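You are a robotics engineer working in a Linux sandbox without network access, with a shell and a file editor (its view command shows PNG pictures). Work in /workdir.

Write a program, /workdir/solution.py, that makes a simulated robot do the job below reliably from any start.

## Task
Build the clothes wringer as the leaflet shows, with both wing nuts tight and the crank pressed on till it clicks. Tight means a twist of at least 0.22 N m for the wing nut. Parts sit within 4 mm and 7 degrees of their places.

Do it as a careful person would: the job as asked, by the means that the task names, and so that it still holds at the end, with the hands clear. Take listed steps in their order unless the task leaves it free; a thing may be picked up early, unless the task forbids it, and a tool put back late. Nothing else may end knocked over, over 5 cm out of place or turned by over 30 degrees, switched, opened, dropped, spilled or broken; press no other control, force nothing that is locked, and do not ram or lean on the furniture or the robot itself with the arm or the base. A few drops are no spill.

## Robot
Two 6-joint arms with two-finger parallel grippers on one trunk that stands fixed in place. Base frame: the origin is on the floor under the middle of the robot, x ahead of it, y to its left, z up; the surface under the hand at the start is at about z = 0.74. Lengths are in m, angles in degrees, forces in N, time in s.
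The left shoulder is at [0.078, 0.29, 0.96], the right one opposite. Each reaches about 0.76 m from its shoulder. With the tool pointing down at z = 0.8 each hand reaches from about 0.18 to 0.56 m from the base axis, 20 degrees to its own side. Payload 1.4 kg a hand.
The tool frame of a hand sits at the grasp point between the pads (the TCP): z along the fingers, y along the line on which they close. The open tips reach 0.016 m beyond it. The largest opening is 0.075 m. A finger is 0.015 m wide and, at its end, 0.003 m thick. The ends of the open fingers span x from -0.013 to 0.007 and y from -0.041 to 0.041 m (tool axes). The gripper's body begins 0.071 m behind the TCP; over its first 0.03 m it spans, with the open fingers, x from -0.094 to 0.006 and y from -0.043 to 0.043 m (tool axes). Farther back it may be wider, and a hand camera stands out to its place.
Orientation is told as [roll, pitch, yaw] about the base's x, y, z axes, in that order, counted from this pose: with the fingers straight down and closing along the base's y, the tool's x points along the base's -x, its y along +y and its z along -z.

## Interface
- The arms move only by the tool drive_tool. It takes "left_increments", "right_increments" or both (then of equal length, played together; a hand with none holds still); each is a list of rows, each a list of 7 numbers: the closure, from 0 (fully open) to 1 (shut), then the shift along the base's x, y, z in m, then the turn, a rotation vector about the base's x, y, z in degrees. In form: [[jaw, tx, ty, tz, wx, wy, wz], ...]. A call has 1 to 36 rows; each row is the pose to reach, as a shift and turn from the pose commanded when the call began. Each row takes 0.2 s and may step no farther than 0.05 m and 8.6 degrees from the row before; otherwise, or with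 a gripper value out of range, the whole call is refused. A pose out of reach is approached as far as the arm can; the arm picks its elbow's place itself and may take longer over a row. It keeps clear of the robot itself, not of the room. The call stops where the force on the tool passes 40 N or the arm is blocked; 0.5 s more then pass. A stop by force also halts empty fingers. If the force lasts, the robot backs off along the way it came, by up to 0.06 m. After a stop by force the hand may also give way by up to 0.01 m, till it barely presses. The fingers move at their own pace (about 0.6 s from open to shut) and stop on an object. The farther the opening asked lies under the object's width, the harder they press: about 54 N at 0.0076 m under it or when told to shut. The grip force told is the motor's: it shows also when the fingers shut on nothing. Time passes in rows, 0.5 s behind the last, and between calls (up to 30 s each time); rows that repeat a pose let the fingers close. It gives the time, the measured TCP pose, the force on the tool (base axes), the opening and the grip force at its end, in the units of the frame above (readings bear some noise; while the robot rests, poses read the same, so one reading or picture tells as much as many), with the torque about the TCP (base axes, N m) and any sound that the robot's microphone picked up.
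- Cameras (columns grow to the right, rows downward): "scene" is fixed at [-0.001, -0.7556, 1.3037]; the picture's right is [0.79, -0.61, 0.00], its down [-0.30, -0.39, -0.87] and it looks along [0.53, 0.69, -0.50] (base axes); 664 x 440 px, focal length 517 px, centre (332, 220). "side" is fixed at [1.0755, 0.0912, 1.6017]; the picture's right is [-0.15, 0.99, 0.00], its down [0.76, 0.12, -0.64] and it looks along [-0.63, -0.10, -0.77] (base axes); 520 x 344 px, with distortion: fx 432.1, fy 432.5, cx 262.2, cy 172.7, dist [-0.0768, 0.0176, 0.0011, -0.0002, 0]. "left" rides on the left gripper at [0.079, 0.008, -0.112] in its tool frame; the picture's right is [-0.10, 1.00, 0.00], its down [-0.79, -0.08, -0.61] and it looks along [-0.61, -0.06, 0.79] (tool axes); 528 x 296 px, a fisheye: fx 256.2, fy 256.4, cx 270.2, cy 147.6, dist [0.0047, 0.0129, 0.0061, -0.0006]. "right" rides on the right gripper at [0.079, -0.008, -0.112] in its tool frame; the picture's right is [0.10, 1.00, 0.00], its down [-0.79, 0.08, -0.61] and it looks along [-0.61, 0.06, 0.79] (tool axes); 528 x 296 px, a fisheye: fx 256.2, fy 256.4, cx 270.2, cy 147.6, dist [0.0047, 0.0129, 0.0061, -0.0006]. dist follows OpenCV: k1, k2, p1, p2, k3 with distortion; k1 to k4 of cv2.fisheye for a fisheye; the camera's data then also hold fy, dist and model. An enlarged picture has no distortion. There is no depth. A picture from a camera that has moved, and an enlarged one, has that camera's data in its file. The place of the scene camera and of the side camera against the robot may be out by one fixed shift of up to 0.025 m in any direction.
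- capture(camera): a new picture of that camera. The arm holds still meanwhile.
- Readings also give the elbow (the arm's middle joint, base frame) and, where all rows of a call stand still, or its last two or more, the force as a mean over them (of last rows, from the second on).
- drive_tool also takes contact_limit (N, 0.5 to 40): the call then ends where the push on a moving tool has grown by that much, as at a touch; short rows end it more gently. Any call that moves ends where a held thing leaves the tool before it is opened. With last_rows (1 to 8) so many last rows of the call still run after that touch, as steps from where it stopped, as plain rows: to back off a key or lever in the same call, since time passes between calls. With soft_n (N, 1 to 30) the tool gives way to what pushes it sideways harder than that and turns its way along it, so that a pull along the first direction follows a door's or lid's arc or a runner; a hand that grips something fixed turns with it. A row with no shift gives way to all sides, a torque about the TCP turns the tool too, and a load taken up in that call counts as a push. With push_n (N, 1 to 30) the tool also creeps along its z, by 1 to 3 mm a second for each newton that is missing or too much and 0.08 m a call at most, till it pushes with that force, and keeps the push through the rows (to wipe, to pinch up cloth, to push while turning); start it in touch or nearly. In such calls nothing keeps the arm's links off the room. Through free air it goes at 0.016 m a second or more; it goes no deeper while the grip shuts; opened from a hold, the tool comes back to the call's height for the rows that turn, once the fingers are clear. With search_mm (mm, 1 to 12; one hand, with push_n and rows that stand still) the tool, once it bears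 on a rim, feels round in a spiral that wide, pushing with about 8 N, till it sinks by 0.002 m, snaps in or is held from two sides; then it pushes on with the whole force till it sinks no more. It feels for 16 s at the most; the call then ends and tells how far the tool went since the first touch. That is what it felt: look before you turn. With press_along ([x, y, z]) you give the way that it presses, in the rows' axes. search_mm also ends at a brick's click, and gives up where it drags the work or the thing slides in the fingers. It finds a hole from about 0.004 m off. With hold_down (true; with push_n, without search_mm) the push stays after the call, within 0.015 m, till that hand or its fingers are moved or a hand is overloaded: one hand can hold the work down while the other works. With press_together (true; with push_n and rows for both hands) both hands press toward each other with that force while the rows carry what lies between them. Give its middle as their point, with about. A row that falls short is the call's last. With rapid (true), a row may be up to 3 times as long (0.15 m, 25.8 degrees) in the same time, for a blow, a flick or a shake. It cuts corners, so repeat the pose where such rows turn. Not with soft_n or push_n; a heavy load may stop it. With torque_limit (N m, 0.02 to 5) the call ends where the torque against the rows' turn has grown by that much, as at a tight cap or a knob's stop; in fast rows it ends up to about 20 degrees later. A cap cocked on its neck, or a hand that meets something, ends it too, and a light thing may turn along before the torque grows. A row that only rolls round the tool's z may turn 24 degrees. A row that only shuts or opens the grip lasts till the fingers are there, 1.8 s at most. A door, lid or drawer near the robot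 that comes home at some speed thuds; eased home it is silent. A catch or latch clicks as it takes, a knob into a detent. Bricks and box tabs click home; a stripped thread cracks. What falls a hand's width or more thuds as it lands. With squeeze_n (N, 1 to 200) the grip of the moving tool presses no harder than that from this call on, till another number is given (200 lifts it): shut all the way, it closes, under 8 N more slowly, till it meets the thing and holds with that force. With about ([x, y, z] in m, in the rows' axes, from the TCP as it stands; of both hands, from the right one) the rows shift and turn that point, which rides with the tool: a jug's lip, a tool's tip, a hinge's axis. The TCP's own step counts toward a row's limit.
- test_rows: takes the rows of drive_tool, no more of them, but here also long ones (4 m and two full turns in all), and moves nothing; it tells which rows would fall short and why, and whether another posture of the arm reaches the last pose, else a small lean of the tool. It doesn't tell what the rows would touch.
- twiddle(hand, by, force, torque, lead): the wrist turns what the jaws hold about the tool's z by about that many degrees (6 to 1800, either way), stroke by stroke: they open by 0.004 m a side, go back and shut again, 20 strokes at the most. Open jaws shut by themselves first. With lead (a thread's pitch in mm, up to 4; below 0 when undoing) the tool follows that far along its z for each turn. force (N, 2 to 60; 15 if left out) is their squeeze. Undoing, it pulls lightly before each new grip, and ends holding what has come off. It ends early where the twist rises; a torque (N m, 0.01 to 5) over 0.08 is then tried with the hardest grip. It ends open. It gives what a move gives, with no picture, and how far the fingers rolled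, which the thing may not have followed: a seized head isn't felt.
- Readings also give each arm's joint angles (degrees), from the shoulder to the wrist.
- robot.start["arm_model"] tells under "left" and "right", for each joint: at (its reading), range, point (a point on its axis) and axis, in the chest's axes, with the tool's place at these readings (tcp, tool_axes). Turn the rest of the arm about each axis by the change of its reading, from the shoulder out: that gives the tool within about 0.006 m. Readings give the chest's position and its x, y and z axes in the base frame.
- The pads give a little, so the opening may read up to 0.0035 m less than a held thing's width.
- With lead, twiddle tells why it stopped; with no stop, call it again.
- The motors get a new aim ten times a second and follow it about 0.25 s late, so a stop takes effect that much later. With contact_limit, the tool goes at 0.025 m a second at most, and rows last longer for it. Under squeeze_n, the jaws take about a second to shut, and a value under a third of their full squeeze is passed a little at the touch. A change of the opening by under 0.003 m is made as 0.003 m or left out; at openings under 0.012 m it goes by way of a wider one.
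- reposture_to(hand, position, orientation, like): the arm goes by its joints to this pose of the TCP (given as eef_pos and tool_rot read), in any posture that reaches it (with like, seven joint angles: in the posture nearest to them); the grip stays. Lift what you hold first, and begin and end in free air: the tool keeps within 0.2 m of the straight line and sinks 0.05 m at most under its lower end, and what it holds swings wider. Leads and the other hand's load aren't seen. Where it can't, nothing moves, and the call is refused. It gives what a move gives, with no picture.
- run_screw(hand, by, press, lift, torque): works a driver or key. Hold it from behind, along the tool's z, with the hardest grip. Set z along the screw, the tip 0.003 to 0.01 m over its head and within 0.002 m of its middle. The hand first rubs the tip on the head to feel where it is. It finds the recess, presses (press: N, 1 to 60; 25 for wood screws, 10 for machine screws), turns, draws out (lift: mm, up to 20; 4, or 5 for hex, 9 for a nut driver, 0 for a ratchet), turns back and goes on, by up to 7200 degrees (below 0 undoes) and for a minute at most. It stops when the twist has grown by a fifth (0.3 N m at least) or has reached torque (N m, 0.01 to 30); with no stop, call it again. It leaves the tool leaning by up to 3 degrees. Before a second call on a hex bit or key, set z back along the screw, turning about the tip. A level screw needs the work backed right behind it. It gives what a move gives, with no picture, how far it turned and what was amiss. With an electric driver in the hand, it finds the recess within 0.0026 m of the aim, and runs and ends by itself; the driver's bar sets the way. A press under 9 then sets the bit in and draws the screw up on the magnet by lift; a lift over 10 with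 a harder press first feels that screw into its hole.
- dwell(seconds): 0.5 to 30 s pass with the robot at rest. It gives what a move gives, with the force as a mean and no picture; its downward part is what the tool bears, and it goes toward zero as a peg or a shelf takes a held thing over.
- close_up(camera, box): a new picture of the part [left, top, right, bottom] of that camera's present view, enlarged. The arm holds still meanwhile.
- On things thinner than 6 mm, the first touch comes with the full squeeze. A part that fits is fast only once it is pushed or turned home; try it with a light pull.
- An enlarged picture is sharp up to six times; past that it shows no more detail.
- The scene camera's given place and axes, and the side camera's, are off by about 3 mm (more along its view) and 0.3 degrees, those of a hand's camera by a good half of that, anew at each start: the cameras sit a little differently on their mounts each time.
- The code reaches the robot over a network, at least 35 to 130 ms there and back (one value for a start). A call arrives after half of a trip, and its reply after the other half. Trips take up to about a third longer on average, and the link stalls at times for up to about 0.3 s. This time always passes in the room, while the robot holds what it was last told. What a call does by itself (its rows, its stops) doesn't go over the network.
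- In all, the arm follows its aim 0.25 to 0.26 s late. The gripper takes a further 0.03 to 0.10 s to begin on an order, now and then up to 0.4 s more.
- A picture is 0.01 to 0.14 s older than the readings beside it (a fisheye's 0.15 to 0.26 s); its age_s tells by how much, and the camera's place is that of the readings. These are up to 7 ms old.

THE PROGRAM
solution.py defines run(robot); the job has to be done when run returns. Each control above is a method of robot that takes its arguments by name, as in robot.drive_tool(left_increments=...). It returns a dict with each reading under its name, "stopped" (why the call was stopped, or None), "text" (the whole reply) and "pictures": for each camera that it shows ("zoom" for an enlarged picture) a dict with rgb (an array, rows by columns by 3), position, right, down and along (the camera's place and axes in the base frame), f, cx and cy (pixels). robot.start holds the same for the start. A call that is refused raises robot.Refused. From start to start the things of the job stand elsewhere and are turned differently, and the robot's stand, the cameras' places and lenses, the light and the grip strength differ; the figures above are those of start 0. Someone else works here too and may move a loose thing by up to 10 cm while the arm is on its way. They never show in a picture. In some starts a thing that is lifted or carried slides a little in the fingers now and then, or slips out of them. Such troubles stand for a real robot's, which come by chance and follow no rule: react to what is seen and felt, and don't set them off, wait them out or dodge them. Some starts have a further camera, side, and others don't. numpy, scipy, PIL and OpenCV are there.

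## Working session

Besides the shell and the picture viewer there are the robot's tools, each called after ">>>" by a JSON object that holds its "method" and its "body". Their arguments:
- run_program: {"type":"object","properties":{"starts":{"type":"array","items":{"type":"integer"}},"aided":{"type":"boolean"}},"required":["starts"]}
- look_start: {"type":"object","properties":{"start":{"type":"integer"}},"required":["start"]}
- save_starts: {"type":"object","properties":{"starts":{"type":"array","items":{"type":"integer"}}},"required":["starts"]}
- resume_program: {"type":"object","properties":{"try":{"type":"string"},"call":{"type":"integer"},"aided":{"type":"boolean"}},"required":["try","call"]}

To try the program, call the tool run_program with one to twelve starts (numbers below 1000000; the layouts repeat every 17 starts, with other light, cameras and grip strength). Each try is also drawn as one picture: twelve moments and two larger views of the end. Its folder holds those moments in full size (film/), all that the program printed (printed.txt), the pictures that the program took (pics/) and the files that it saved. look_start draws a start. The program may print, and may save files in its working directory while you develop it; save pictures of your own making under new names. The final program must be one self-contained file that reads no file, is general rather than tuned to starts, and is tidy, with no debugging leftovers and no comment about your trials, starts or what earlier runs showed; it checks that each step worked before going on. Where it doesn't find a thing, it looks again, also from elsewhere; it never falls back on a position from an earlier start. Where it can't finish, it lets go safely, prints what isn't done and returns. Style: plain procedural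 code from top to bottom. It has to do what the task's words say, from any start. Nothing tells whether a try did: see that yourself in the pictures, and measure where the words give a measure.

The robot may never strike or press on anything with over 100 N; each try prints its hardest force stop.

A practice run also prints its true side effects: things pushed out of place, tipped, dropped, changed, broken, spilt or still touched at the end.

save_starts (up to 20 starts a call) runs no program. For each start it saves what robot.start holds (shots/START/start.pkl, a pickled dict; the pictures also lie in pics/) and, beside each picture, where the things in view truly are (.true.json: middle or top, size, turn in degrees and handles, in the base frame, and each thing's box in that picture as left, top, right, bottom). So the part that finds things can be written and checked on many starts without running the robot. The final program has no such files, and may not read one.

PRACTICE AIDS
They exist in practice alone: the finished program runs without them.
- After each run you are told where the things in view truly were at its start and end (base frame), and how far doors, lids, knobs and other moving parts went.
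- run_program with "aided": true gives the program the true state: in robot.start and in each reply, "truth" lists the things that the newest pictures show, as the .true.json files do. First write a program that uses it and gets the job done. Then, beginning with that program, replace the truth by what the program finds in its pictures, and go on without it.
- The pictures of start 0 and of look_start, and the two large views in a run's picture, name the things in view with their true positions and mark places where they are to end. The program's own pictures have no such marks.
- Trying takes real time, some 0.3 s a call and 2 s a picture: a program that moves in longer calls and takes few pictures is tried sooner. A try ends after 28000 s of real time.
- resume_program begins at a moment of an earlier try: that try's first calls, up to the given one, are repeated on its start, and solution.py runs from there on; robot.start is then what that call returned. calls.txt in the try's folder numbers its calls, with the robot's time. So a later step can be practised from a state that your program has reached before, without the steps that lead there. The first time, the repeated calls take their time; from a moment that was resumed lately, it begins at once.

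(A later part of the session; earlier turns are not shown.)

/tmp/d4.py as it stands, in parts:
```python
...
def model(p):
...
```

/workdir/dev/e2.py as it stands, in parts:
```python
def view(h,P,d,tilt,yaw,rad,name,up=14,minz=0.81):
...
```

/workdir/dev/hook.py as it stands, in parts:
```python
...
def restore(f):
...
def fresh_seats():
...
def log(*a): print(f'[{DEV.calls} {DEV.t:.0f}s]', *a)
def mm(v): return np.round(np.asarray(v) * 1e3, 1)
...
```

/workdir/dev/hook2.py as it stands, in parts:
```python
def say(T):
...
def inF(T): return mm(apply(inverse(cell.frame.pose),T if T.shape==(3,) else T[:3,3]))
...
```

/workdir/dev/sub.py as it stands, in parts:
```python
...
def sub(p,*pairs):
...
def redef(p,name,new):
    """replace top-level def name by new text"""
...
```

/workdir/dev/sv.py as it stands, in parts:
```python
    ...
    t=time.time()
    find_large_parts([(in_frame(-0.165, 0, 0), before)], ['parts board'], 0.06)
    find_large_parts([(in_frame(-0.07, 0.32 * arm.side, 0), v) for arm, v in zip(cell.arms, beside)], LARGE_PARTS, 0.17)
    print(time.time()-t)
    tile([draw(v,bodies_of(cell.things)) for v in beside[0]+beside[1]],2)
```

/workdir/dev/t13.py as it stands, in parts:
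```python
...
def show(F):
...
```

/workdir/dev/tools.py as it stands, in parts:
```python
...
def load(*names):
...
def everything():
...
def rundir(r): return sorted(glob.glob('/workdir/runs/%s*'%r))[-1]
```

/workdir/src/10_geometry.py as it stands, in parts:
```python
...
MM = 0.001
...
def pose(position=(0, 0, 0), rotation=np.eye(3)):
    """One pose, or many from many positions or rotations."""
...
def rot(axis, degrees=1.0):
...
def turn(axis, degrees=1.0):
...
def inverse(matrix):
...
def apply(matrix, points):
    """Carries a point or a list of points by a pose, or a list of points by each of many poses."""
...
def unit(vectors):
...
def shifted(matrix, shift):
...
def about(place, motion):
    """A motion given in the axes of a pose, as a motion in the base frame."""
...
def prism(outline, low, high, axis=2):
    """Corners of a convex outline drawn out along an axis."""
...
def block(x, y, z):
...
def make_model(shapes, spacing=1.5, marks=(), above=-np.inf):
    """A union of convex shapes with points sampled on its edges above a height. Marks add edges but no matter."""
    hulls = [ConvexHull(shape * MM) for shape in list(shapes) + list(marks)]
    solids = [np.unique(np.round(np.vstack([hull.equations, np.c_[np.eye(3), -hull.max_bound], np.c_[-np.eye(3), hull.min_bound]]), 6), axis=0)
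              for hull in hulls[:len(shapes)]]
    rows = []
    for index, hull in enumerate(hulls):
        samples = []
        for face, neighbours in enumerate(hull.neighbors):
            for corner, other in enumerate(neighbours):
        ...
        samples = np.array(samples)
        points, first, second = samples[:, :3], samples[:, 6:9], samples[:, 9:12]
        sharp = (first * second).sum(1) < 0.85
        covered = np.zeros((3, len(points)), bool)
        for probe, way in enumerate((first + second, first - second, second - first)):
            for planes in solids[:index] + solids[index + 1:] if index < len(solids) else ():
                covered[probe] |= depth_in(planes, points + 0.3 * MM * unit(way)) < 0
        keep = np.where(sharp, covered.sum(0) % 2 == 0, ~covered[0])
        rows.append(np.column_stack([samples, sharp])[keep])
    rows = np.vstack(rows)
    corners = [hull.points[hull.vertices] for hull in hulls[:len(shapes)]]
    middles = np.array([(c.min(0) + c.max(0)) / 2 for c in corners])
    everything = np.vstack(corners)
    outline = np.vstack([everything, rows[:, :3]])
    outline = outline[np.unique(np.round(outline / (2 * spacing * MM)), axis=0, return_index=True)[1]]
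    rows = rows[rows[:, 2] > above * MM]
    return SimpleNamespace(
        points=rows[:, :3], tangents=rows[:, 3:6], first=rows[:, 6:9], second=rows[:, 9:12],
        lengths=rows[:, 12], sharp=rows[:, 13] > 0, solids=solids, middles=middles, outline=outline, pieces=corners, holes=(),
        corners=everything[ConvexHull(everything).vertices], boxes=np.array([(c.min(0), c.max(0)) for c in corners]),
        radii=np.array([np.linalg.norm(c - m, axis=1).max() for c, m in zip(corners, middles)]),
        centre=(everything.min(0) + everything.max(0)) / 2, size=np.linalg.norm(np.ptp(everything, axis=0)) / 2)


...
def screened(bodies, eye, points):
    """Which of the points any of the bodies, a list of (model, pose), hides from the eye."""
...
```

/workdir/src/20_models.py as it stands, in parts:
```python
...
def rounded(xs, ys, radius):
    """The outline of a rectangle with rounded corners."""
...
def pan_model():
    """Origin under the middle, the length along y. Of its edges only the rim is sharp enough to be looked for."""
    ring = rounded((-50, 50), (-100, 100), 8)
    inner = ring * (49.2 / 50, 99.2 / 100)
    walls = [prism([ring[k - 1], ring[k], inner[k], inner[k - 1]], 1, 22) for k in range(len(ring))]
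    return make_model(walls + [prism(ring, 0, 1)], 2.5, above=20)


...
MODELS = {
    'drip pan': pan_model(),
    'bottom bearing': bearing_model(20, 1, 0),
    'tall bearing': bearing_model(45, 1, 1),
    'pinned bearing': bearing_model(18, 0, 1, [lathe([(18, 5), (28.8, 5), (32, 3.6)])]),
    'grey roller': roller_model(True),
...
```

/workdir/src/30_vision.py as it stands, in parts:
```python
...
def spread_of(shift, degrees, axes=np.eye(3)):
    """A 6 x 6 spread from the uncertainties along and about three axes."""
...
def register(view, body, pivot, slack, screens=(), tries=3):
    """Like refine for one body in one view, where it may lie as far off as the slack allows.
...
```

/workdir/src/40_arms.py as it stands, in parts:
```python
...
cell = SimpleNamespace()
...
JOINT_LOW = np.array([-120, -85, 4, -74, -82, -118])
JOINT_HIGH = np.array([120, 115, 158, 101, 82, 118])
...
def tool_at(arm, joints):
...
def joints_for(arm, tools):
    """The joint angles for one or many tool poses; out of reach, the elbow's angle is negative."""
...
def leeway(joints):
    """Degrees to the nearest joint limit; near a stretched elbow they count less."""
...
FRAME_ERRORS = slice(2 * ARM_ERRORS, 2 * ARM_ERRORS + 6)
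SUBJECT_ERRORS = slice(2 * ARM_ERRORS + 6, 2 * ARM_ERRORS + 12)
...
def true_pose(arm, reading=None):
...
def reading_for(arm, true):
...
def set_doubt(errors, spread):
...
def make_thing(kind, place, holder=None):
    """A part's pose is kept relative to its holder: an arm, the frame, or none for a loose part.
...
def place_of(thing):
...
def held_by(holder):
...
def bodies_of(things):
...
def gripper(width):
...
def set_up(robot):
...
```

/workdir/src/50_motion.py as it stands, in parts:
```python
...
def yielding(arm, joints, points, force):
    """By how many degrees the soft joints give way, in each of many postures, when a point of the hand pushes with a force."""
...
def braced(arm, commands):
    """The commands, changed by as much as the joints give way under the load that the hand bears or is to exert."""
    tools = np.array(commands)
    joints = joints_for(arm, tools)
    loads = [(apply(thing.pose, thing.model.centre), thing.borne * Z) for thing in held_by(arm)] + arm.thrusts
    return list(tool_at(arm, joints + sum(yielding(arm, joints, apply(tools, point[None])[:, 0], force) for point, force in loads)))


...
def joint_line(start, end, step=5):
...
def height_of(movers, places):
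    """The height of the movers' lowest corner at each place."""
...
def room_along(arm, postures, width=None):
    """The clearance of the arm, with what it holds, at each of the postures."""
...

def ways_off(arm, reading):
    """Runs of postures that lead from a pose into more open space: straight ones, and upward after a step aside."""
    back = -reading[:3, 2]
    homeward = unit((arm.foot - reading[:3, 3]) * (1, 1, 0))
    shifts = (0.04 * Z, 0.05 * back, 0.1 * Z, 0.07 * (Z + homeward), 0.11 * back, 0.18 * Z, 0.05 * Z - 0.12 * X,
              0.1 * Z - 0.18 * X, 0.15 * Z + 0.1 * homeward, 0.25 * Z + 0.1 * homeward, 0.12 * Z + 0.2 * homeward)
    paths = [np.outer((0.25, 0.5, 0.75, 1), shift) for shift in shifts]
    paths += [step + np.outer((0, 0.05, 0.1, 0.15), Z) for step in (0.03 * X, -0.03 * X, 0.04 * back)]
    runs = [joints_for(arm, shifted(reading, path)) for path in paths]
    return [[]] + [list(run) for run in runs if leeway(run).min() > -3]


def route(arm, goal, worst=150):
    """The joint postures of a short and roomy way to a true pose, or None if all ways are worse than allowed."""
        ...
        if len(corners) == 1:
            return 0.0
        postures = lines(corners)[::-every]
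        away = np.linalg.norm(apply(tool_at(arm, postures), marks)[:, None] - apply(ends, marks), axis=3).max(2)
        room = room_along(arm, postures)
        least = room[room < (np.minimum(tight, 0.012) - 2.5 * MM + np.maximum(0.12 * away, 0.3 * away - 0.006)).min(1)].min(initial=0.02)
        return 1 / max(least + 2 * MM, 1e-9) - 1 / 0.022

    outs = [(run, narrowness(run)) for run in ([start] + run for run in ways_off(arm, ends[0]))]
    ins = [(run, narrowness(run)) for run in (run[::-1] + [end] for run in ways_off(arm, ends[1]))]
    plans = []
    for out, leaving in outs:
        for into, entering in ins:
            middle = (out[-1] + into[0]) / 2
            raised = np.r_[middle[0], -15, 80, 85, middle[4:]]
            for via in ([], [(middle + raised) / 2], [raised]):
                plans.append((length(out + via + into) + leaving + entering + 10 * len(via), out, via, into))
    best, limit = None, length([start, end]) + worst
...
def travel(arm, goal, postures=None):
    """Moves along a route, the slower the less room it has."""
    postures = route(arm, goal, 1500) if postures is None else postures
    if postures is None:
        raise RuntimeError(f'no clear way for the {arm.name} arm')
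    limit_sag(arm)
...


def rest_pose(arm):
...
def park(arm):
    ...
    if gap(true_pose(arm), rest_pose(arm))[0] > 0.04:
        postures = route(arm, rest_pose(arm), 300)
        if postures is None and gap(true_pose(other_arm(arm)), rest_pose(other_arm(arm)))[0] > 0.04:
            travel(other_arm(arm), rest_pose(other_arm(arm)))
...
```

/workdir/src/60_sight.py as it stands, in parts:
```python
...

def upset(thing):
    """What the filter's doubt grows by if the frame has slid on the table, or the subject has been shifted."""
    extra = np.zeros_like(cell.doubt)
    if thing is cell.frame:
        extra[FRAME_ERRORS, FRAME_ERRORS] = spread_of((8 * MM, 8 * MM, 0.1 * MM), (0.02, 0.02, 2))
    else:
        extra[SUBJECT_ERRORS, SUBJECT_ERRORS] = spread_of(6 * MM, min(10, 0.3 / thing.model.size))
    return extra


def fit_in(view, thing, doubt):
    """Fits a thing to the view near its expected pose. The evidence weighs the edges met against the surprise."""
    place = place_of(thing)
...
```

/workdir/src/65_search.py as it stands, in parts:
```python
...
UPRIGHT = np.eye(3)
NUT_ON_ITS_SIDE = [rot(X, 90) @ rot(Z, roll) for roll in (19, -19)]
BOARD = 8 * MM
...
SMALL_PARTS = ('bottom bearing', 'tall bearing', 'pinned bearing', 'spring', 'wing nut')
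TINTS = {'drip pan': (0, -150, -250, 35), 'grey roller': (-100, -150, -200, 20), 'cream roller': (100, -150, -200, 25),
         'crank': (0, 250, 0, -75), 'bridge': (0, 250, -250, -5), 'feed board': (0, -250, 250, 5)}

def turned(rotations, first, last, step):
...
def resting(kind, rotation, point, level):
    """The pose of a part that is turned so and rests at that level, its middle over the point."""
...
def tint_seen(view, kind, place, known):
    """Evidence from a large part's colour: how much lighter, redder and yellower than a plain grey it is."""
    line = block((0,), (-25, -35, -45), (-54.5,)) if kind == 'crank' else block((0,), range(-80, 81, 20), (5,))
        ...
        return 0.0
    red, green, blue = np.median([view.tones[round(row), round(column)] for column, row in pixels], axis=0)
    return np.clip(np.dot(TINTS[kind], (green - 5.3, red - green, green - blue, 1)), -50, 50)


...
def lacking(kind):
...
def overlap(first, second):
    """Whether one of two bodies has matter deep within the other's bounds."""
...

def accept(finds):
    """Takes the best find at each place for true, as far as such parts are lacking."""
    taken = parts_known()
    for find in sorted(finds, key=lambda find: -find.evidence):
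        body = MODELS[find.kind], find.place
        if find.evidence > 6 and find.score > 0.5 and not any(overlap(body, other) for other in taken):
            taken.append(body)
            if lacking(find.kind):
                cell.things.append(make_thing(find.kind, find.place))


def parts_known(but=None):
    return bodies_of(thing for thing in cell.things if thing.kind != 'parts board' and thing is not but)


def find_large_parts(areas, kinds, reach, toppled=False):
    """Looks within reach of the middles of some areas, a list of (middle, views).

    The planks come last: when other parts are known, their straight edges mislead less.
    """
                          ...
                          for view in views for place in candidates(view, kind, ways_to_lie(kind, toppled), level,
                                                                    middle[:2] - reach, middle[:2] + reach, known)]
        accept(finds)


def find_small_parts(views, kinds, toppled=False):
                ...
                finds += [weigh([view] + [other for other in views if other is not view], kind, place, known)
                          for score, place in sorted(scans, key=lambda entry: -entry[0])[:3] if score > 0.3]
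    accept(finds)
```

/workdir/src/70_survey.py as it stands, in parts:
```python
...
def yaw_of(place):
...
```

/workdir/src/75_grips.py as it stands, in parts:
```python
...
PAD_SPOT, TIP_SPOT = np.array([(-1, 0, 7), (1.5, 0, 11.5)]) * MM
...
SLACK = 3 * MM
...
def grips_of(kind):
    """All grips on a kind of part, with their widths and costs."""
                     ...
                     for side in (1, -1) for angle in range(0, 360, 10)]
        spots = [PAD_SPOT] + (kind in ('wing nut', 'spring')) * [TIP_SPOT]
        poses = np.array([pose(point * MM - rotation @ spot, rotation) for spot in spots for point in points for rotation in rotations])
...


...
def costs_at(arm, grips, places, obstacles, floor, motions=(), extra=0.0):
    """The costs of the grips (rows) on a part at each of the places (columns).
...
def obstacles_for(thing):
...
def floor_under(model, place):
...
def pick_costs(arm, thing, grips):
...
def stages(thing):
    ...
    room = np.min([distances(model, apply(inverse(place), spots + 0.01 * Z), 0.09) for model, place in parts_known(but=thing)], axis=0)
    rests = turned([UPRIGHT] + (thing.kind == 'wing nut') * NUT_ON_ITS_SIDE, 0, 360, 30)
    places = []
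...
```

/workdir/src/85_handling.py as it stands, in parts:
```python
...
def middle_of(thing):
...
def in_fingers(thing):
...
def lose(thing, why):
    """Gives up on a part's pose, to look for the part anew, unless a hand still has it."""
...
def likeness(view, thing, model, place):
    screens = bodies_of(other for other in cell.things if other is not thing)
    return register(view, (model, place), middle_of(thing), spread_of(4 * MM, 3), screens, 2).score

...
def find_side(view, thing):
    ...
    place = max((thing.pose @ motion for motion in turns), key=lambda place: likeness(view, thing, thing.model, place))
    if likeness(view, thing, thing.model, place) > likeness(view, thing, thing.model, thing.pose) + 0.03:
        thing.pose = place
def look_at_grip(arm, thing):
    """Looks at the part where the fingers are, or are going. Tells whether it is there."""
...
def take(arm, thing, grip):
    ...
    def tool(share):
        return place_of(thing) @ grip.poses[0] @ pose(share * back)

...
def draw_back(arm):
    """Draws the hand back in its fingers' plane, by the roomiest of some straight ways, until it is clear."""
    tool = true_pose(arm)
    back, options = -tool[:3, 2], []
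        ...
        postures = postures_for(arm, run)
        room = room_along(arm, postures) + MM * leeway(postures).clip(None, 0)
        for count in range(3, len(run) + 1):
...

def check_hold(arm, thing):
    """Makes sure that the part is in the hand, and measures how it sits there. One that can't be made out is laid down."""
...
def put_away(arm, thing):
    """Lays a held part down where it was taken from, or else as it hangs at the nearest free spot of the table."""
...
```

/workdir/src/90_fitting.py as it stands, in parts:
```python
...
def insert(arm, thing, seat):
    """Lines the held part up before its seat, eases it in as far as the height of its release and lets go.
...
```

View /workdir/v/s.png

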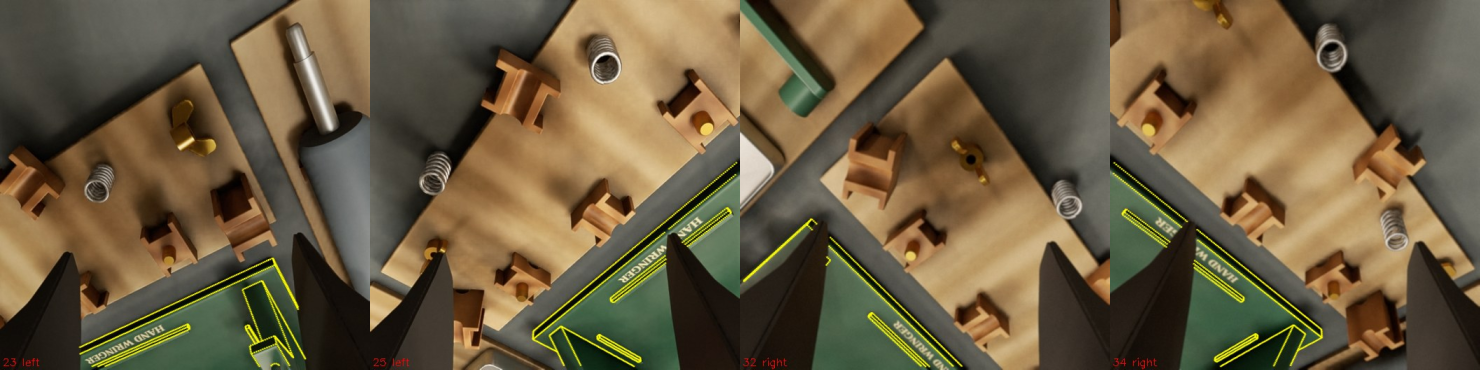

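```bash
cd /workdir; cat > /tmp/n2.py <<'EOF'
import sys;sys.path.insert(0,'/workdir/dev')
from tools import *
g=everything();globals().update(g)
d=restore(sorted(glob.glob(rundir('041_start17')+'/st/ck*'))[-1]);fresh_seats()
t=[t for t in held_by(None) if t.kind=='wing nut'][0]
G=grips_of('wing nut');print(len(G.poses))
for name,p in (('est',t.pose),('nom',resting('wing nut',rot(Z,-175)@NUT_ON_ITS_SIDE[1],middle_of(t),cell.table+BOARD)),('nom2',resting('wing nut',rot(Z,-175)@NUT_ON_ITS_SIDE[0],middle_of(t),cell.table+BOARD))):
    t.pose=p;tools=p@G.poses;fl=floor_under(t.model,p)
    h=np.array([height_of(gripper(w+2*SLACK)[:2],T[None])[0] for w,T in zip(G.widths,tools)])-fl
    print(name,Rotation.from_matrix(p[:3,:3]).as_euler('ZYX',degrees=True).round(),mm(fl-cell.table))
    c=[pick_costs(a,t,G) for a in cell.arms]
    for k in np.argsort(-h)[:8]: print('  ',mm(h[k]),mm(G.widths[k]),G.costs[k].round(1),say(tools[k]),[x[k].round(1) for x in c])
EOF
python3 /tmp/n2.py; grep -l 'TAKE . wing nut' runs/*/out.txt | while read f; do echo $f; grep -A8 'TAKE . wing nut' $f | grep -E 'TAKE|took|missed' | cut -c1-130; done | tail -32
```

```text
812
est [-175.   19.   95.] 6.1
   4.1 4.0 1.1 tilt71 yaw164 [np.float64(inf), np.float64(inf)]
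   4.1 4.0 1.1 tilt71 yaw174 [np.float64(inf), np.float64(inf)]
   3.9 4.0 1.2 tilt71 yaw174 [np.float64(inf), np.float64(inf)]
   3.9 4.0 1.2 tilt71 yaw164 [np.float64(inf), np.float64(inf)]
   3.8 4.0 1.2 tilt71 yaw174 [np.float64(inf), np.float64(inf)]
   3.8 4.0 1.1 tilt71 yaw-175 [np.float64(inf), np.float64(inf)]
   3.8 4.0 1.3 tilt71 yaw164 [np.float64(inf), np.float64(inf)]
   3.6 4.0 1.1 tilt72 yaw-165 [np.float64(inf), np.float64(inf)]
nom [-175.   19.   90.] 8.0
   4.2 4.0 1.1 tilt71 yaw-175 [np.float64(inf), np.float64(inf)]
   4.2 4.0 1.1 tilt71 yaw-175 [np.float64(inf), np.float64(inf)]
   4.2 4.0 1.2 tilt71 yaw-175 [np.float64(inf), np.float64(inf)]
   4.2 4.0 1.2 tilt71 yaw-175 [np.float64(inf), np.float64(inf)]
   3.9 4.0 1.2 tilt71 yaw174 [np.float64(inf), np.float64(inf)]
   3.9 4.0 1.3 tilt71 yaw-164 [np.float64(inf), np.float64(inf)]
   3.9 4.0 1.1 tilt71 yaw-164 [np.float64(inf), np.float64(inf)]
   3.7 4.0 1.3 tilt72 yaw164 [np.float64(inf), np.float64(inf)]
nom2 [-175.  -19.   90.] 8.0
   4.2 4.0 1.1 tilt71 yaw5 [np.float64(inf), np.float64(inf)]
   4.2 4.0 1.1 tilt71 yaw5 [np.float64(inf), np.float64(inf)]
   4.2 4.0 1.2 tilt71 yaw5 [np.float64(inf), np.float64(inf)]
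   4.2 4.0 1.2 tilt71 yaw5 [np.float64(inf), np.float64(inf)]
   3.9 4.0 1.2 tilt71 yaw16 [np.float64(inf), np.float64(inf)]
   3.9 4.0 1.3 tilt71 yaw-6 [np.float64(inf), np.float64(inf)]
   3.9 4.0 1.1 tilt71 yaw-6 [np.float64(inf), np.float64(inf)]
   3.7 4.0 1.4 tilt72 yaw-16 [np.float64(inf), np.float64(inf)]
runs/025_start0/out.txt
[468 760s] TAKE l wing nut [-202.2 -122.9   16.8] w36 tilt50 yaw1 [ 0.   1.8 17.8]
[476 773s]  took 34.7 err[  -9.9 -252.3    2.2] [ 0.  -0.3 -0.2] [-0.3  0.   0. ]
runs/033_start0/out.txt
[468 760s] TAKE l wing nut [-202.2 -122.9   16.8] w36 tilt50 yaw1 [ 0.   1.8 17.8]
[476 774s]  took 34.7  [ 0.  -0.   0.4] [-0.3  0.   0. ]
[639 1086s] TAKE l wing nut [-182.4  128.8   14.7] w36 tilt10 yaw-82 [ 0.   4.  16.2]
[648 1101s]  took 35.0  [ 0.   4.8 -0.6] [0.3 0.  0. ]
runs/038_start4/out.txt
[456 850s] TAKE l wing nut [-201.3  110.5   17.5] w4 tilt50 yaw-90 [-13.5   0.   18. ]
[463 864s]  took 3.1  [ 0. -0. -1.] [0.  0.1 0. ]
[636 1206s] TAKE r wing nut [-195.3 -148.    14.4] w36 tilt1 yaw-135 [ 0.   4.5 10.5]
[643 1216s]  took 34.8  [-0.   1.3 -0.3] [-0.2  0.   0. ]
[650 1229s] TAKE r wing nut [-197.   -98.1   16. ] w36 tilt30 yaw-60 [ 0.   2.6 17.4]
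wing nut: the wing nut was missed by the fingers, which shut to 0 mm
[673 1268s] TAKE r wing nut [-186.2 -116.    12.8] w36 tilt9 yaw-100 [ 0.   4.5 10.5]
[681 1283s]  took 34.8  [-0.   2.4 -1.9] [0.3 0.  0. ]
[689 1297s] TAKE r wing nut [-197.1  -38.6   16. ] w36 tilt30 yaw120 [ 0.   2.6 17.4]
wing nut: the wing nut was missed by the fingers, which shut to 23 mm
[713 1339s] TAKE r wing nut [-211.1  -39.7   15.1] w36 tilt8 yaw33 [ 0.   4.5 15.5]
[721 1354s]  took 34.8  [ 0.  -0.6 -0.1] [0.1 0.  0. ]
runs/041_start17/out.txt
[499 846s] TAKE l wing nut [-203.6 -111.2   17.4] w36 tilt50 yaw-1 [ 0.   1.8 17.8]
[508 861s]  took 34.8  [ 0.  -0.7  0.3] [0.2 0.  0. ]
```

```bash
cd /workdir; cat > /tmp/n1.py <<'EOF'
import sys;sys.path.insert(0,'/workdir/dev')
from tools import *
g=everything();globals().update(g)
d=restore(sorted(glob.glob(rundir('041_start26')+'/st/noway*'))[0]);arm,goal=d['arm'],d['goal']
end=joints_for(arm,reading_for(arm,goal));start=arm.joints
print(cell.frame.pose[:3,3])
def wriggle(arm, reading, target):
    steps = 0.016 * unit(block(*[(-1, 0, 1)] * 3))
    run=[]
    for _ in range(20):
        options = pose(steps) @ reading
        postures = joints_for(arm, options)
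        room = room_along(arm, postures)
        merits = 0.02*np.log(room.clip(1e-4,0.02)+2*MM)*.5 + MM*leeway(postures).clip(None,3) + 0.25 * steps @ unit(target - reading[:3, 3])
        merits[13]=-1
        reading=options[merits.argmax()];run.append(postures[merits.argmax()])
        print(inF(reading),mm(room[merits.argmax()]),leeway(run[-1]).round())
    return run
t=time.time()
wriggle(arm,tool_at(arm,end),np.array([.27,-.1,1.0]));print(time.time()-t)
for out in ways_off(arm,tool_at(arm,start))[:7]:
  print('out',len(out) and mm(tool_at(arm,out[-1])[:3,3]-tool_at(arm,start)[:3,3]),[mm(room_along(arm,joint_line(([start]+out)[-1],into[-1],2)).min()) for into in ways_off(arm,tool_at(arm,end))[1:]])
EOF
python3 /tmp/n1.py
```

```text
[ 0.45 -0.04  0.74]
[ 71.6 -31.9  63.5] 16.5 17.0
[ 71.6 -31.9  79.5] 16.6 16.0
[ 71.6 -31.9  95.5] 16.8 15.0
[ 71.6 -31.9 111.5] 16.8 13.0
[ 60.3 -32.1 122.8] 14.2 15.0
[ 60.3 -32.1 138.8] 16.8 14.0
[ 49.  -32.2 150.1] 16.9 16.0
[ 37.7 -32.3 161.4] 17.0 17.0
[ 26.3 -32.4 172.7] 17.0 18.0
[ 10.3 -32.6 172.7] 17.2 22.0
[ -1.  -32.7 184. ] 17.1 23.0
[-12.3 -32.8 195.3] 17.0 23.0
[-28.3 -33.  195.3] 16.8 26.0
[-44.3 -33.1 195.3] 22.2 28.0
[-55.6 -33.2 206.6] 25.0 27.0
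[-66.9 -33.4 218. ] 25.0 26.0
[-82.9 -33.5 218. ] 25.0 27.0
[-94.2 -33.6 229.3] 25.0 26.0
[-110.2  -33.8  229.3] 25.0 27.0
[-119.4  -43.1  238.5] 25.0 25.0
0.2893655300140381
out 0 [np.float64(-11.3), np.float64(-11.5), np.float64(-9.5), np.float64(-8.6), np.float64(-8.5), np.float64(-11.4), np.float64(-8.4), np.float64(-8.5), np.float64(-5.7), np.float64(-8.1), np.float64(-6.1)]
out [ 0. -0. 40.] [np.float64(-10.7), np.float64(-11.4), np.float64(-6.0), np.float64(-7.5), np.float64(-5.7), np.float64(-11.2), np.float64(-5.8), np.float64(-5.5), np.float64(-5.9), np.float64(-5.8), np.float64(-6.3)]
out [-18.6  -1.1  46.4] [np.float64(-8.2), np.float64(-8.6), np.float64(-5.4), np.float64(-6.0), np.float64(-5.9), np.float64(-11.2), np.float64(-5.4), np.float64(-5.5), np.float64(-5.3), np.float64(-6.3), np.float64(-6.2)]
out [  0.   0. 100.] [np.float64(-7.8), np.float64(-8.2), np.float64(-6.3), np.float64(-5.9), np.float64(-6.0), np.float64(-8.5), np.float64(-6.3), np.float64(-5.6), np.float64(-6.1), np.float64(-6.2), np.float64(-5.5)]
out [-69.8   5.3  70. ] [np.float64(-8.1), np.float64(-8.0), np.float64(-5.7), np.float64(-6.3), np.float64(-5.1), np.float64(-5.8), np.float64(-5.2), np.float64(-6.3), np.float64(-5.7), np.float64(-5.7), np.float64(-6.0)]
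out [-41.   -2.3 102.1] [np.float64(-6.2), np.float64(-8.3), np.float64(-6.3), np.float64(-6.3), np.float64(-5.1), np.float64(-4.4), np.float64(-6.3), np.float64(-6.1), np.float64(-4.5), np.float64(-6.0), np.float64(-5.6)]
out [ -0.  -0. 180.] [np.float64(-5.9), np.float64(-7.3), np.float64(-5.9), np.float64(-5.6), np.float64(-0.5), np.float64(-6.2), np.float64(-3.0), np.float64(-1.7), np.float64(25.0), np.float64(-0.5), np.float64(-0.5)]
```

```bash
cd /workdir; python3 - <<'EOF'
import pickle,sys
sys.path.insert(0,'dev')
d=pickle.load(open('shots/0/start.pkl','rb'))
for j in d['arm_model']['left']['joints'] if 'joints' in d['arm_model']['left'] else d['arm_model']['left']: print(j)
from tools import *
g=everything();globals().update(g)
class R: start=d
set_up(R);print(cell.arms[0].joints,d['left_joint angles'])
EOF
grep -n -B3 -A3 'joint 4' runs/041_start17/out.txt | head -20 | cut -c1-160; tail -12 runs/041_start17/sag.txt | cut -c1-130; grep -h -o 'row [0-9]*: [^;]*;' runs/04*/out.txt runs/03*/out.txt | sed 's/row [0-9]*: //' | sort | uniq -c
```

```text
at
range
point
axis
slides
tcp
tool_axes
[-28.38  10.79  76.65  92.32  -0.44 -28.08] [28.4, 10.8, 0.0, 90.4, 78.6, 89.5, 28.1]
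996-[686 1195s]  fit l frame 0.73 n87 x1 e26 [ 0.5  0.4 -1.1] [0.  0.1 0. ]
997-wing nut: no grip on the wing nut is in reach
998-[686 1195s] RECOVER
999:[692 1202s] SOUND right hand out of reach, approached as far as the arm can: row 3 (row 3: joint 4 at its end (1 is at the shoulder); short by 0.009 m and 0
1000-wing nut: the right arm was stopped: a pose was out of reach
1001-[692 1202s] RECOVER
1002:[698 1208s] SOUND right hand out of reach, approached as far as the arm can: row 1 (row 1: joint 4 at its end (1 is at the shoulder); short by 0.007 m and 
1003-wing nut: the right arm was stopped: a pose was out of reach
1004-[698 1208s] RECOVER
1005:[704 1215s] SOUND right hand out of reach, approached as far as the arm can: row 1 (row 1: joint 4 at its end (1 is at the shoulder); short by 0.007 m and 
1006-wing nut: the right arm was stopped: a pose was out of reach
1007-[704 1215s] RECOVER
1008:[707 1217s] SOUND left hand out of reach, approached as far as the arm can: row 1 (row 1: joint 4 at its end (1 is at the shoulder); short by 0.006 m and 1
1009-wing nut: the left arm was stopped: a pose was out of reach
1010-[707 1217s] RECOVER
1011:[710 1220s] SOUND left hand out of reach, approached as far as the arm can: row 1 (row 1: joint 4 at its end (1 is at the shoulder); short by 0.005 m and 1
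1012-wing nut: the left arm was stopped: a pose was out of reach
1013-Giving up: the wing nut could not be fitted
1014-Not done: wing nut, feed board, feed board, crank
follow 1 0 -32.884 25.75 84.825 21.099 56.134 -39.115 -32.69 26.299 85.65 20.164 55.392 -38.423 1.0 1.0 1.0 -1.0 -1.0 1.0 -0.023 -
follow 1 0 -21.098 9.86 107.22 -7.889 8.261 -5.005 -20.735 9.02 106.672 -7.453 6.611 -3.995 1.0 -1.0 -1.0 1.0 -1.0 1.0 -0.023 -0.1
follow 1 0 -22.456 4.767 110.924 -6.801 11.238 -5.629 -22.358 3.777 111.736 -6.539 10.157 -5.499 -1.0 -1.0 1.0 1.0 1.0 -0.305 -0.0
follow -1 0 -31.327 -13.388 81.139 92.389 3.332 -2.849 -31.617 -13.259 80.698 92.699 3.637 -3.301 -1.0 -1.0 -1.0 1.0 -1.0 -1.0 -0.
follow 1 0 -35.88 16.837 55.599 84.457 6.87 6.358 -35.939 17.665 54.57 85.37 5.547 7.217 -1.0 1.0 -1.0 1.0 -1.0 1.0 0.224 -0.176 0
follow 1 0 -36.334 16.304 50.658 89.901 7.494 5.566 -36.412 15.837 49.727 90.599 6.767 5.884 -1.0 0.123 -1.0 1.0 -0.158 -1.0 0.222
follow -1 0 -31.656 -12.411 75.503 97.465 3.555 -2.979 -31.802 -11.914 74.666 98.152 3.673 -3.381 -1.0 1.0 -1.0 1.0 -1.0 -1.0 -0.2
follow 1 0 -36.499 17.04 49.741 90.251 7.422 5.792 -36.597 16.583 48.743 91.123 6.768 5.895 -1.0 0.526 -1.0 1.0 -0.174 -1.0 0.244 
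follow 1 0 -37.084 17.469 43.877 95.757 7.649 5.249 -37.198 18.354 42.818 96.679 7.109 5.319 -1.0 1.0 -1.0 1.0 0.753 -1.0 0.184 0.
follow 1 0 -37.7 18.398 37.237 101.77 7.982 4.497 -37.844 19.645 35.169 103.179 7.4 4.61 -1.0 1.0 -1.0 1.0 1.0 -1.0 0.169 0.165 -0
follow 1 0 29.965 -12.841 84.425 88.18 -3.373 3.441 30.297 -12.951 84.634 87.958 -4.849 4.141 1.0 -1.0 1.0 -1.0 -1.0 -1.0 0.112 0.
follow -1 0 -31.272 -13.284 85.452 88.214 3.705 -3.368 -31.252 -13.858 86.445 87.431 3.912 -3.564 1.0 -1.0 1.0 -1.0 -1.0 -1.0 -0.2
      6 joint 4 at its end (1 is at the shoulder);
      1 the arm would meet the other arm;
```

```bash
cd /workdir; python3 - <<'EOF'
import pickle,sys,re
d=pickle.load(open('shots/0/start.pkl','rb'));print(d['arm_model']['left']['range'])
sys.path.insert(0,'dev')
from tools import *
g=everything();globals().update(g)
def test(run,n):
    v=restore(rundir(run)+'/st/%04d.pkl'%n)['views'][0];t=cell.subject
    scr=bodies_of(o for o in cell.things if o is not t);p=place_of(t)
    if p[2,2]<0: p=p@about(pose(t.model.centre),turn(X,180))
    fs=[register(v,(t.model,q),middle_of(t),spread_of(4*MM,3),scr,2) for q in (p,p@about(pose(t.model.centre),turn(X,180)))]
    return round(fs[0].count*(fs[0].score-.2)-fs[1].count*(fs[1].score-.2)),
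for run in '038_start2 038_start4 038_start9 041_start17 041_start18 041_start19 041_start23'.split():
    on=False;ns=[]
    for l in open(rundir(run)+'/out.txt'):
        if 'TAKE' in l: on='bottom' in l and float(l.split('[')[2].split(']')[0].split()[2])<40
        if 'took' in l or 'REPLAN' in l or l[0]!='[': on=False
        if on and ' fit ' in l and 'bottom' in l and 'BOLD' not in l: ns.append(int(l[1:].split()[0]))
    print(run,[test(run,n)[0] for n in ns])
print('truly flipped',[test('041_start18',n)[0] for n in (118,120,126,134,175,177,180)])
EOF
```

```text
[[-148.0, 173.0], [-88.0, 118.0], [0.0, 0.0], [2.0, 175.0], [-88.0, 88.0], [2.0, 178.0], [-118.0, 118.0]]
038_start2 [16, 22, 6, 14]
038_start4 [28, 23, 41, 44, 11, 11]
038_start9 [25, 29, 20, 22, 2, -15, -24, -3, -10, -4, -5]
041_start17 [20, 23, 21, 29, 24, 33]
041_start18 [21, 10, 14, 33, 27, 17, 22, 21, 23]
041_start19 [2, 27, 30, 13, 17, 26, 16, 22, 32, 11, 14, 20, 29]
041_start23 [26, 9, 29, 30, 10, 26, 42, 31, 25, 26, 23]
truly flipped [-9, -21, -20, -23, -25, -30, -27]
```

```bash
cd /workdir; cat dev/sub.py; cat > /tmp/ed.py <<'EOF'
import sys;sys.path.insert(0,'/workdir/dev')
from sub import *
# pan floor
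sub('10',('''    """A union of convex shapes with points sampled on its edges above a height. Marks add edges but no matter."""''',
          '''    """A union of convex shapes with points sampled on their edges above a height. Marks add edges but no matter."""'''),
 ('''rows.append(np.column_stack([samples, sharp])[keep])''','''rows.append(np.column_stack([samples, sharp, (points[:, 2] > above * MM) | (index >= len(solids))])[keep])'''),
 ('''rows = rows[rows[:, 2] > above * MM]''','''rows = rows[rows[:, 14] > 0]'''))
sub('20',('''Of its edges only the rim is sharp enough to be looked for."""''','''It is so shiny that only the edges of its rim and its floor show."""'''),
 ('''[prism(ring, 0, 1)], 2.5, above=20)''','''[prism(ring, 0, 1)], 2.5, [prism(rounded((-48, 48), (-98, 98), 5), 3, 3.1)], above=20)'''))
# motion
sub('50',('''    return list(tool_at(arm, joints + sum(yielding(arm, joints, apply(tools, point[None])[:, 0], force) for point, force in loads)))''',
'''    joints = joints + sum(yielding(arm, joints, apply(tools, point[None])[:, 0], force) for point, force in loads)
    return list(tool_at(arm, joints.clip(JOINT_LOW - 1, JOINT_HIGH + 1)))'''),
('''def ways_off(arm, reading):
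    """Runs of postures that lead from a pose into more open space: straight ones, and upward after a step aside."""''',
'''def wind_out(arm, reading):
    """Postures that lead from a pose toward the open space before the robot, each step to where there is most room."""
    steps, run = 0.016 * unit(np.delete(block(*[(-1, 0, 1)] * 3), 13, axis=0)), []
    way = unit((0.27, reading[1, 3] / 2 + 0.1 * arm.side, 1.1) - reading[:3, 3])
    for _ in range(20):
        postures = joints_for(arm, shifted(reading, steps))
        merits = 10 * np.log(room_along(arm, postures).clip(0, 0.02) + 2 * MM) + leeway(postures).clip(None, 3) + 250 * steps @ way
        reading = shifted(reading, steps[merits.argmax()])
        run.append(postures[merits.argmax()])
    return np.array(run)


def ways_off(arm, reading, winding):
    """Runs of postures that lead from a pose into more open space: straight, upward after a step aside, or winding."""'''),
('''    return [[]] + [list(run) for run in runs if leeway(run).min() > -3]''',
'''    if winding:
        wound = wind_out(arm, reading)
        runs += [wound[:count] for count in (4, 8, 14, 20)]
    return [[]] + [list(run) for run in runs if leeway(run).min() > -3]'''),
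('ways_off(arm, ends[0])','ways_off(arm, ends[0], worst > 200)'),('ways_off(arm, ends[1])','ways_off(arm, ends[1], worst > 200)'),
('''    postures = route(arm, goal, 1500) if postures is None else postures
''','''    for worst in (90, 1500):
        postures = route(arm, goal, worst) if postures is None else postures
'''),
('''        postures = route(arm, rest_pose(arm), 300)
''','''        postures = route(arm, rest_pose(arm), 120)
        postures = route(arm, rest_pose(arm), 300) if postures is None else postures
'''))
redef('60','upset','''def upset(thing):
    """What the filter's doubt grows by if the frame or the subject has slid on the table or between the pads, or been shifted."""
    extra, errors = np.zeros_like(cell.doubt), FRAME_ERRORS if thing is cell.frame else SUBJECT_ERRORS
    angle = min(10, 0.3 / thing.model.size)
    if thing.holder in cell.arms:
        extra[errors, errors] = spread_of((6 * MM, 0.5 * MM, 6 * MM), (1, 10, 1), thing.pose[:3, :3].T)
    elif thing.holder is None and thing.model.size > 0.1:
        extra[errors, errors] = spread_of((8 * MM, 8 * MM, 0.1 * MM), (0.02, 0.02, 2), thing.pose[:3, :3].T)
    else:
        extra[errors, errors] = spread_of(6 * MM, angle)
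    return extra
''')
sub('60',('''    angle = min(10, 0.3 / thing.model.size)
''',''),('spread_of(6 * MM, angle)','spread_of(6 * MM, min(10, 0.3 / thing.model.size))'))
# survey
sub('65',("""TINTS = {'drip pan': (0, -150, -250, 35), 'grey roller': (-100, -150, -200, 20), 'cream roller': (100, -150, -200, 25),
         'crank': (0, 250, 0, -75), 'bridge': (0, 250, -250, -5), 'feed board': (0, -250, 250, 5)}""",
"""TINTS = {'drip pan': (0.55, 0, 0.02), 'grey roller': (0.22, -0.02, 0), 'cream roller': (0.55, 0.03, 0.05),
         'crank': (0, 0.55, 0.1), 'bridge': (0, 0.45, 0.1), 'feed board': (0.3, 0.17, 0.3)}"""),
('''how much lighter, redder and yellower than a plain grey it is."""''','''how much lighter than the picture it is, and how much redder and yellower than grey."""'''),
('''    return np.clip(np.dot(TINTS[kind], (green - 5.3, red - green, green - blue, 1)), -50, 50)''',
'''    miss = np.array([green - np.median(view.tones[::8, ::8, 1]), red - green, green - blue]) - TINTS[kind]
    return max(30 - np.linalg.norm(miss * (160, 120 if kind in ('crank', 'bridge') else 250, 250)), -60)'''),
)
redef('65','accept','''def accept(finds):
    """Takes the best find at each place for true, as far as such parts are lacking."""
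    taken = parts_known() + cell.fixtures
    for find in sorted(finds, key=lambda find: -find.evidence):
        body = MODELS[find.kind], find.place
        sure = (find.evidence > 12 and find.score > 0.52) if find.kind in SMALL_PARTS else (find.evidence > 50 and find.score > 0.62)
        if sure and not any(overlap(body, other) for other in taken):
            taken.append(body)
            if lacking(find.kind):
                cell.things.append(make_thing(find.kind, find.place))


def with_rollers_paired(finds):
    """The rollers differ in little but their lightness, so of the finds of both only the best pair is kept."""
    greys, creams = ([find for find in finds if find.kind == kind and find.score > 0.62] for kind in ('grey roller', 'cream roller'))
    pairs = [[grey, cream] for grey in greys for cream in creams if np.linalg.norm(grey.middle - cream.middle) > 0.04]
    best = max(pairs, key=lambda pair: sum(max(find.evidence, 0) for find in pair), default=greys + creams)
    return best + [find for find in finds if 'roller' not in find.kind]
''')
sub('65',('''                                                                    middle[:2] - reach, middle[:2] + reach, known)]
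        accept(finds)''','''                                                                    middle[:2] - reach, middle[:2] + reach, known)]
        accept(with_rollers_paired(finds))'''),
('[:3] if score > 0.3]',"[:3] if score > (0.24 if kind == 'spring' else 0.3)]"))
sub('70',('''['parts board'], 0.06)
''','''['parts board'], 0.06)
    for board in cell.things[1:]:
        board.pose = resting(board.kind, rot(Z, yaw_of(board.pose)), middle_of(board), cell.table)
'''))
# grips
sub('75',('spots = [PAD_SPOT] + (kind in (\'wing nut\', \'spring\')) * [TIP_SPOT]',
 "spots = [PAD_SPOT] + (kind in ('wing nut', 'spring')) * [TIP_SPOT] + (kind == 'wing nut') * [(PAD_SPOT + TIP_SPOT) / 2]"),
("rests = turned([UPRIGHT] + (thing.kind == 'wing nut') * NUT_ON_ITS_SIDE, 0, 360, 30)","rests = turned([UPRIGHT], 0, 360, 30)"))
redef('75','pick_costs','''def on_its_side(thing):
    return thing.kind == 'wing nut' and thing.holder is None and abs(thing.pose[2, 2]) < 0.5


def gripped_place(thing):
    """A part's pose once the jaws have shut on it: a nut that rests on one wing rolls level."""
    place = place_of(thing)
    return place @ turn(Z, -np.degrees(np.arctan(place[2, 0] / place[2, 1]))) if on_its_side(thing) else place


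def pick_costs(arm, thing, grips):
    """The fingertips must go right down to what a nut lies on, to get at its lower wing."""
    place, floor = gripped_place(thing), floor_under(thing.model, place_of(thing))
    costs = grips.costs.copy()
    if on_its_side(thing):
        ends = apply(inverse(place @ grips.poses), apply(thing.pose, block((-17.7, 17.7), (0,), (14,)) * MM))
        costs += np.interp(ends[..., 2].max(1), (0.0145, 0.0165), (0, 8), right=np.inf)
        floor -= 2 * MM
    return costs + costs_at(arm, grips, place[None], obstacles_for(thing), floor)[:, 0]
''')
sub('85',('return place_of(thing) @ grip.poses[0] @ pose(share * back)','return gripped_place(thing) @ grip.poses[0] @ pose(share * back)'),
('''    return register(view, (model, place), middle_of(thing), spread_of(4 * MM, 3), screens, 2).score''',
 '''    fit = register(view, (model, place), middle_of(thing), spread_of(4 * MM, 3), screens, 2)
    return fit.count * (fit.score - 0.2)'''),
('likeness(view, thing, thing.model, thing.pose) + 0.03','likeness(view, thing, thing.model, thing.pose) + 5'),
('''    """Draws the hand back in its fingers' plane, by the roomiest of some straight ways, until it is clear."""
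''','''    """Draws the hand back in its fingers' plane, by the roomiest of some straight ways, until it is clear."""
'''),
('room = room_along(arm, postures) + MM * leeway(postures).clip(None, 0)','room = room_along(arm, postures) + 3 * MM * (leeway(postures) - 1).clip(None, 0)'))
redef('85','check_hold','''def hidden_from(arm, thing):
    """Whether other things hide most of a part from the hand's camera."""
    screens = bodies_of(other for other in cell.things if other is not thing)
    return screened(screens, apply(true_pose(arm), arm.mount[:3, 3]), apply(place_of(thing), thing.model.points[::5])).mean() > 0.45


def check_hold(arm, thing):
    """Makes sure that the part is in the hand, and measures how it sits there. One that can't be made out is laid down."""
    if not in_fingers(thing):
        lose(thing, 'has slipped out of the fingers')
    cell.subject = thing
    for scale in (1, 4):
        set_doubt(SUBJECT_ERRORS, scale ** 2 * spread_of((1.5 * MM, 0.5 * MM, 1.5 * MM), (1, 4, 1), thing.pose[:3, :3].T))
        if hidden_from(arm, thing) or look_at_grip(arm, thing):
            return
    put_away(arm, thing)
    lose(thing, 'is not seen in the hand')
''')
EOF
python3 /tmp/ed.py; for r in 041_start23 041_start19; do python3 dev/sv.py $r | grep -E 'roller|->' & done; wait
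```

```text
import glob
def sub(p,*pairs):
    p=glob.glob('/workdir/src/'+p+'*')[0] if '/' not in p else p
    s=open(p).read()
    for a,b in pairs:
        assert s.count(a)==1,(a,s.count(a))
        s=s.replace(a,b)
    open(p,'w').write(s)
def redef(p,name,new):
    """replace top-level def name by new text"""
    import re
    p=glob.glob('/workdir/src/'+p+'*')[0];s=open(p).read()
    m=re.search(r'^(@cache\n)?def '+name+r'\(.*?(?=^\n\n\S|\Z)',s,re.S|re.M);assert m,name
    open(p,'w').write(s[:m.start()]+new.strip('\n')+'\n'+s[m.end():])
-> ['frame', 'parts board']
-> ['frame', 'parts board']
   grey roller e116 s0.69 n2 [-61.  215.8  26.3] -91
   cream roller e70 s0.68 n2 [-63.2 297.6  27.8] 90
-> ['frame', 'parts board', 'drip pan', 'grey roller', 'cream roller']
-> ['frame', 'parts board', 'drip pan', 'grey roller', 'cream roller', 'bridge', 'feed board', 'feed board']
-> ['frame', 'parts board']
-> ['frame', 'parts board']
   cream roller e122 s0.77 n2 [-61.9 296.7  27.3] 91
   grey roller e102 s0.73 n2 [-64.6 216.2  30.3] -89
-> ['frame', 'parts board', 'drip pan', 'cream roller', 'grey roller', 'crank']
-> ['frame', 'parts board', 'drip pan', 'cream roller', 'grey roller', 'crank', 'bridge', 'feed board', 'feed board']
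```

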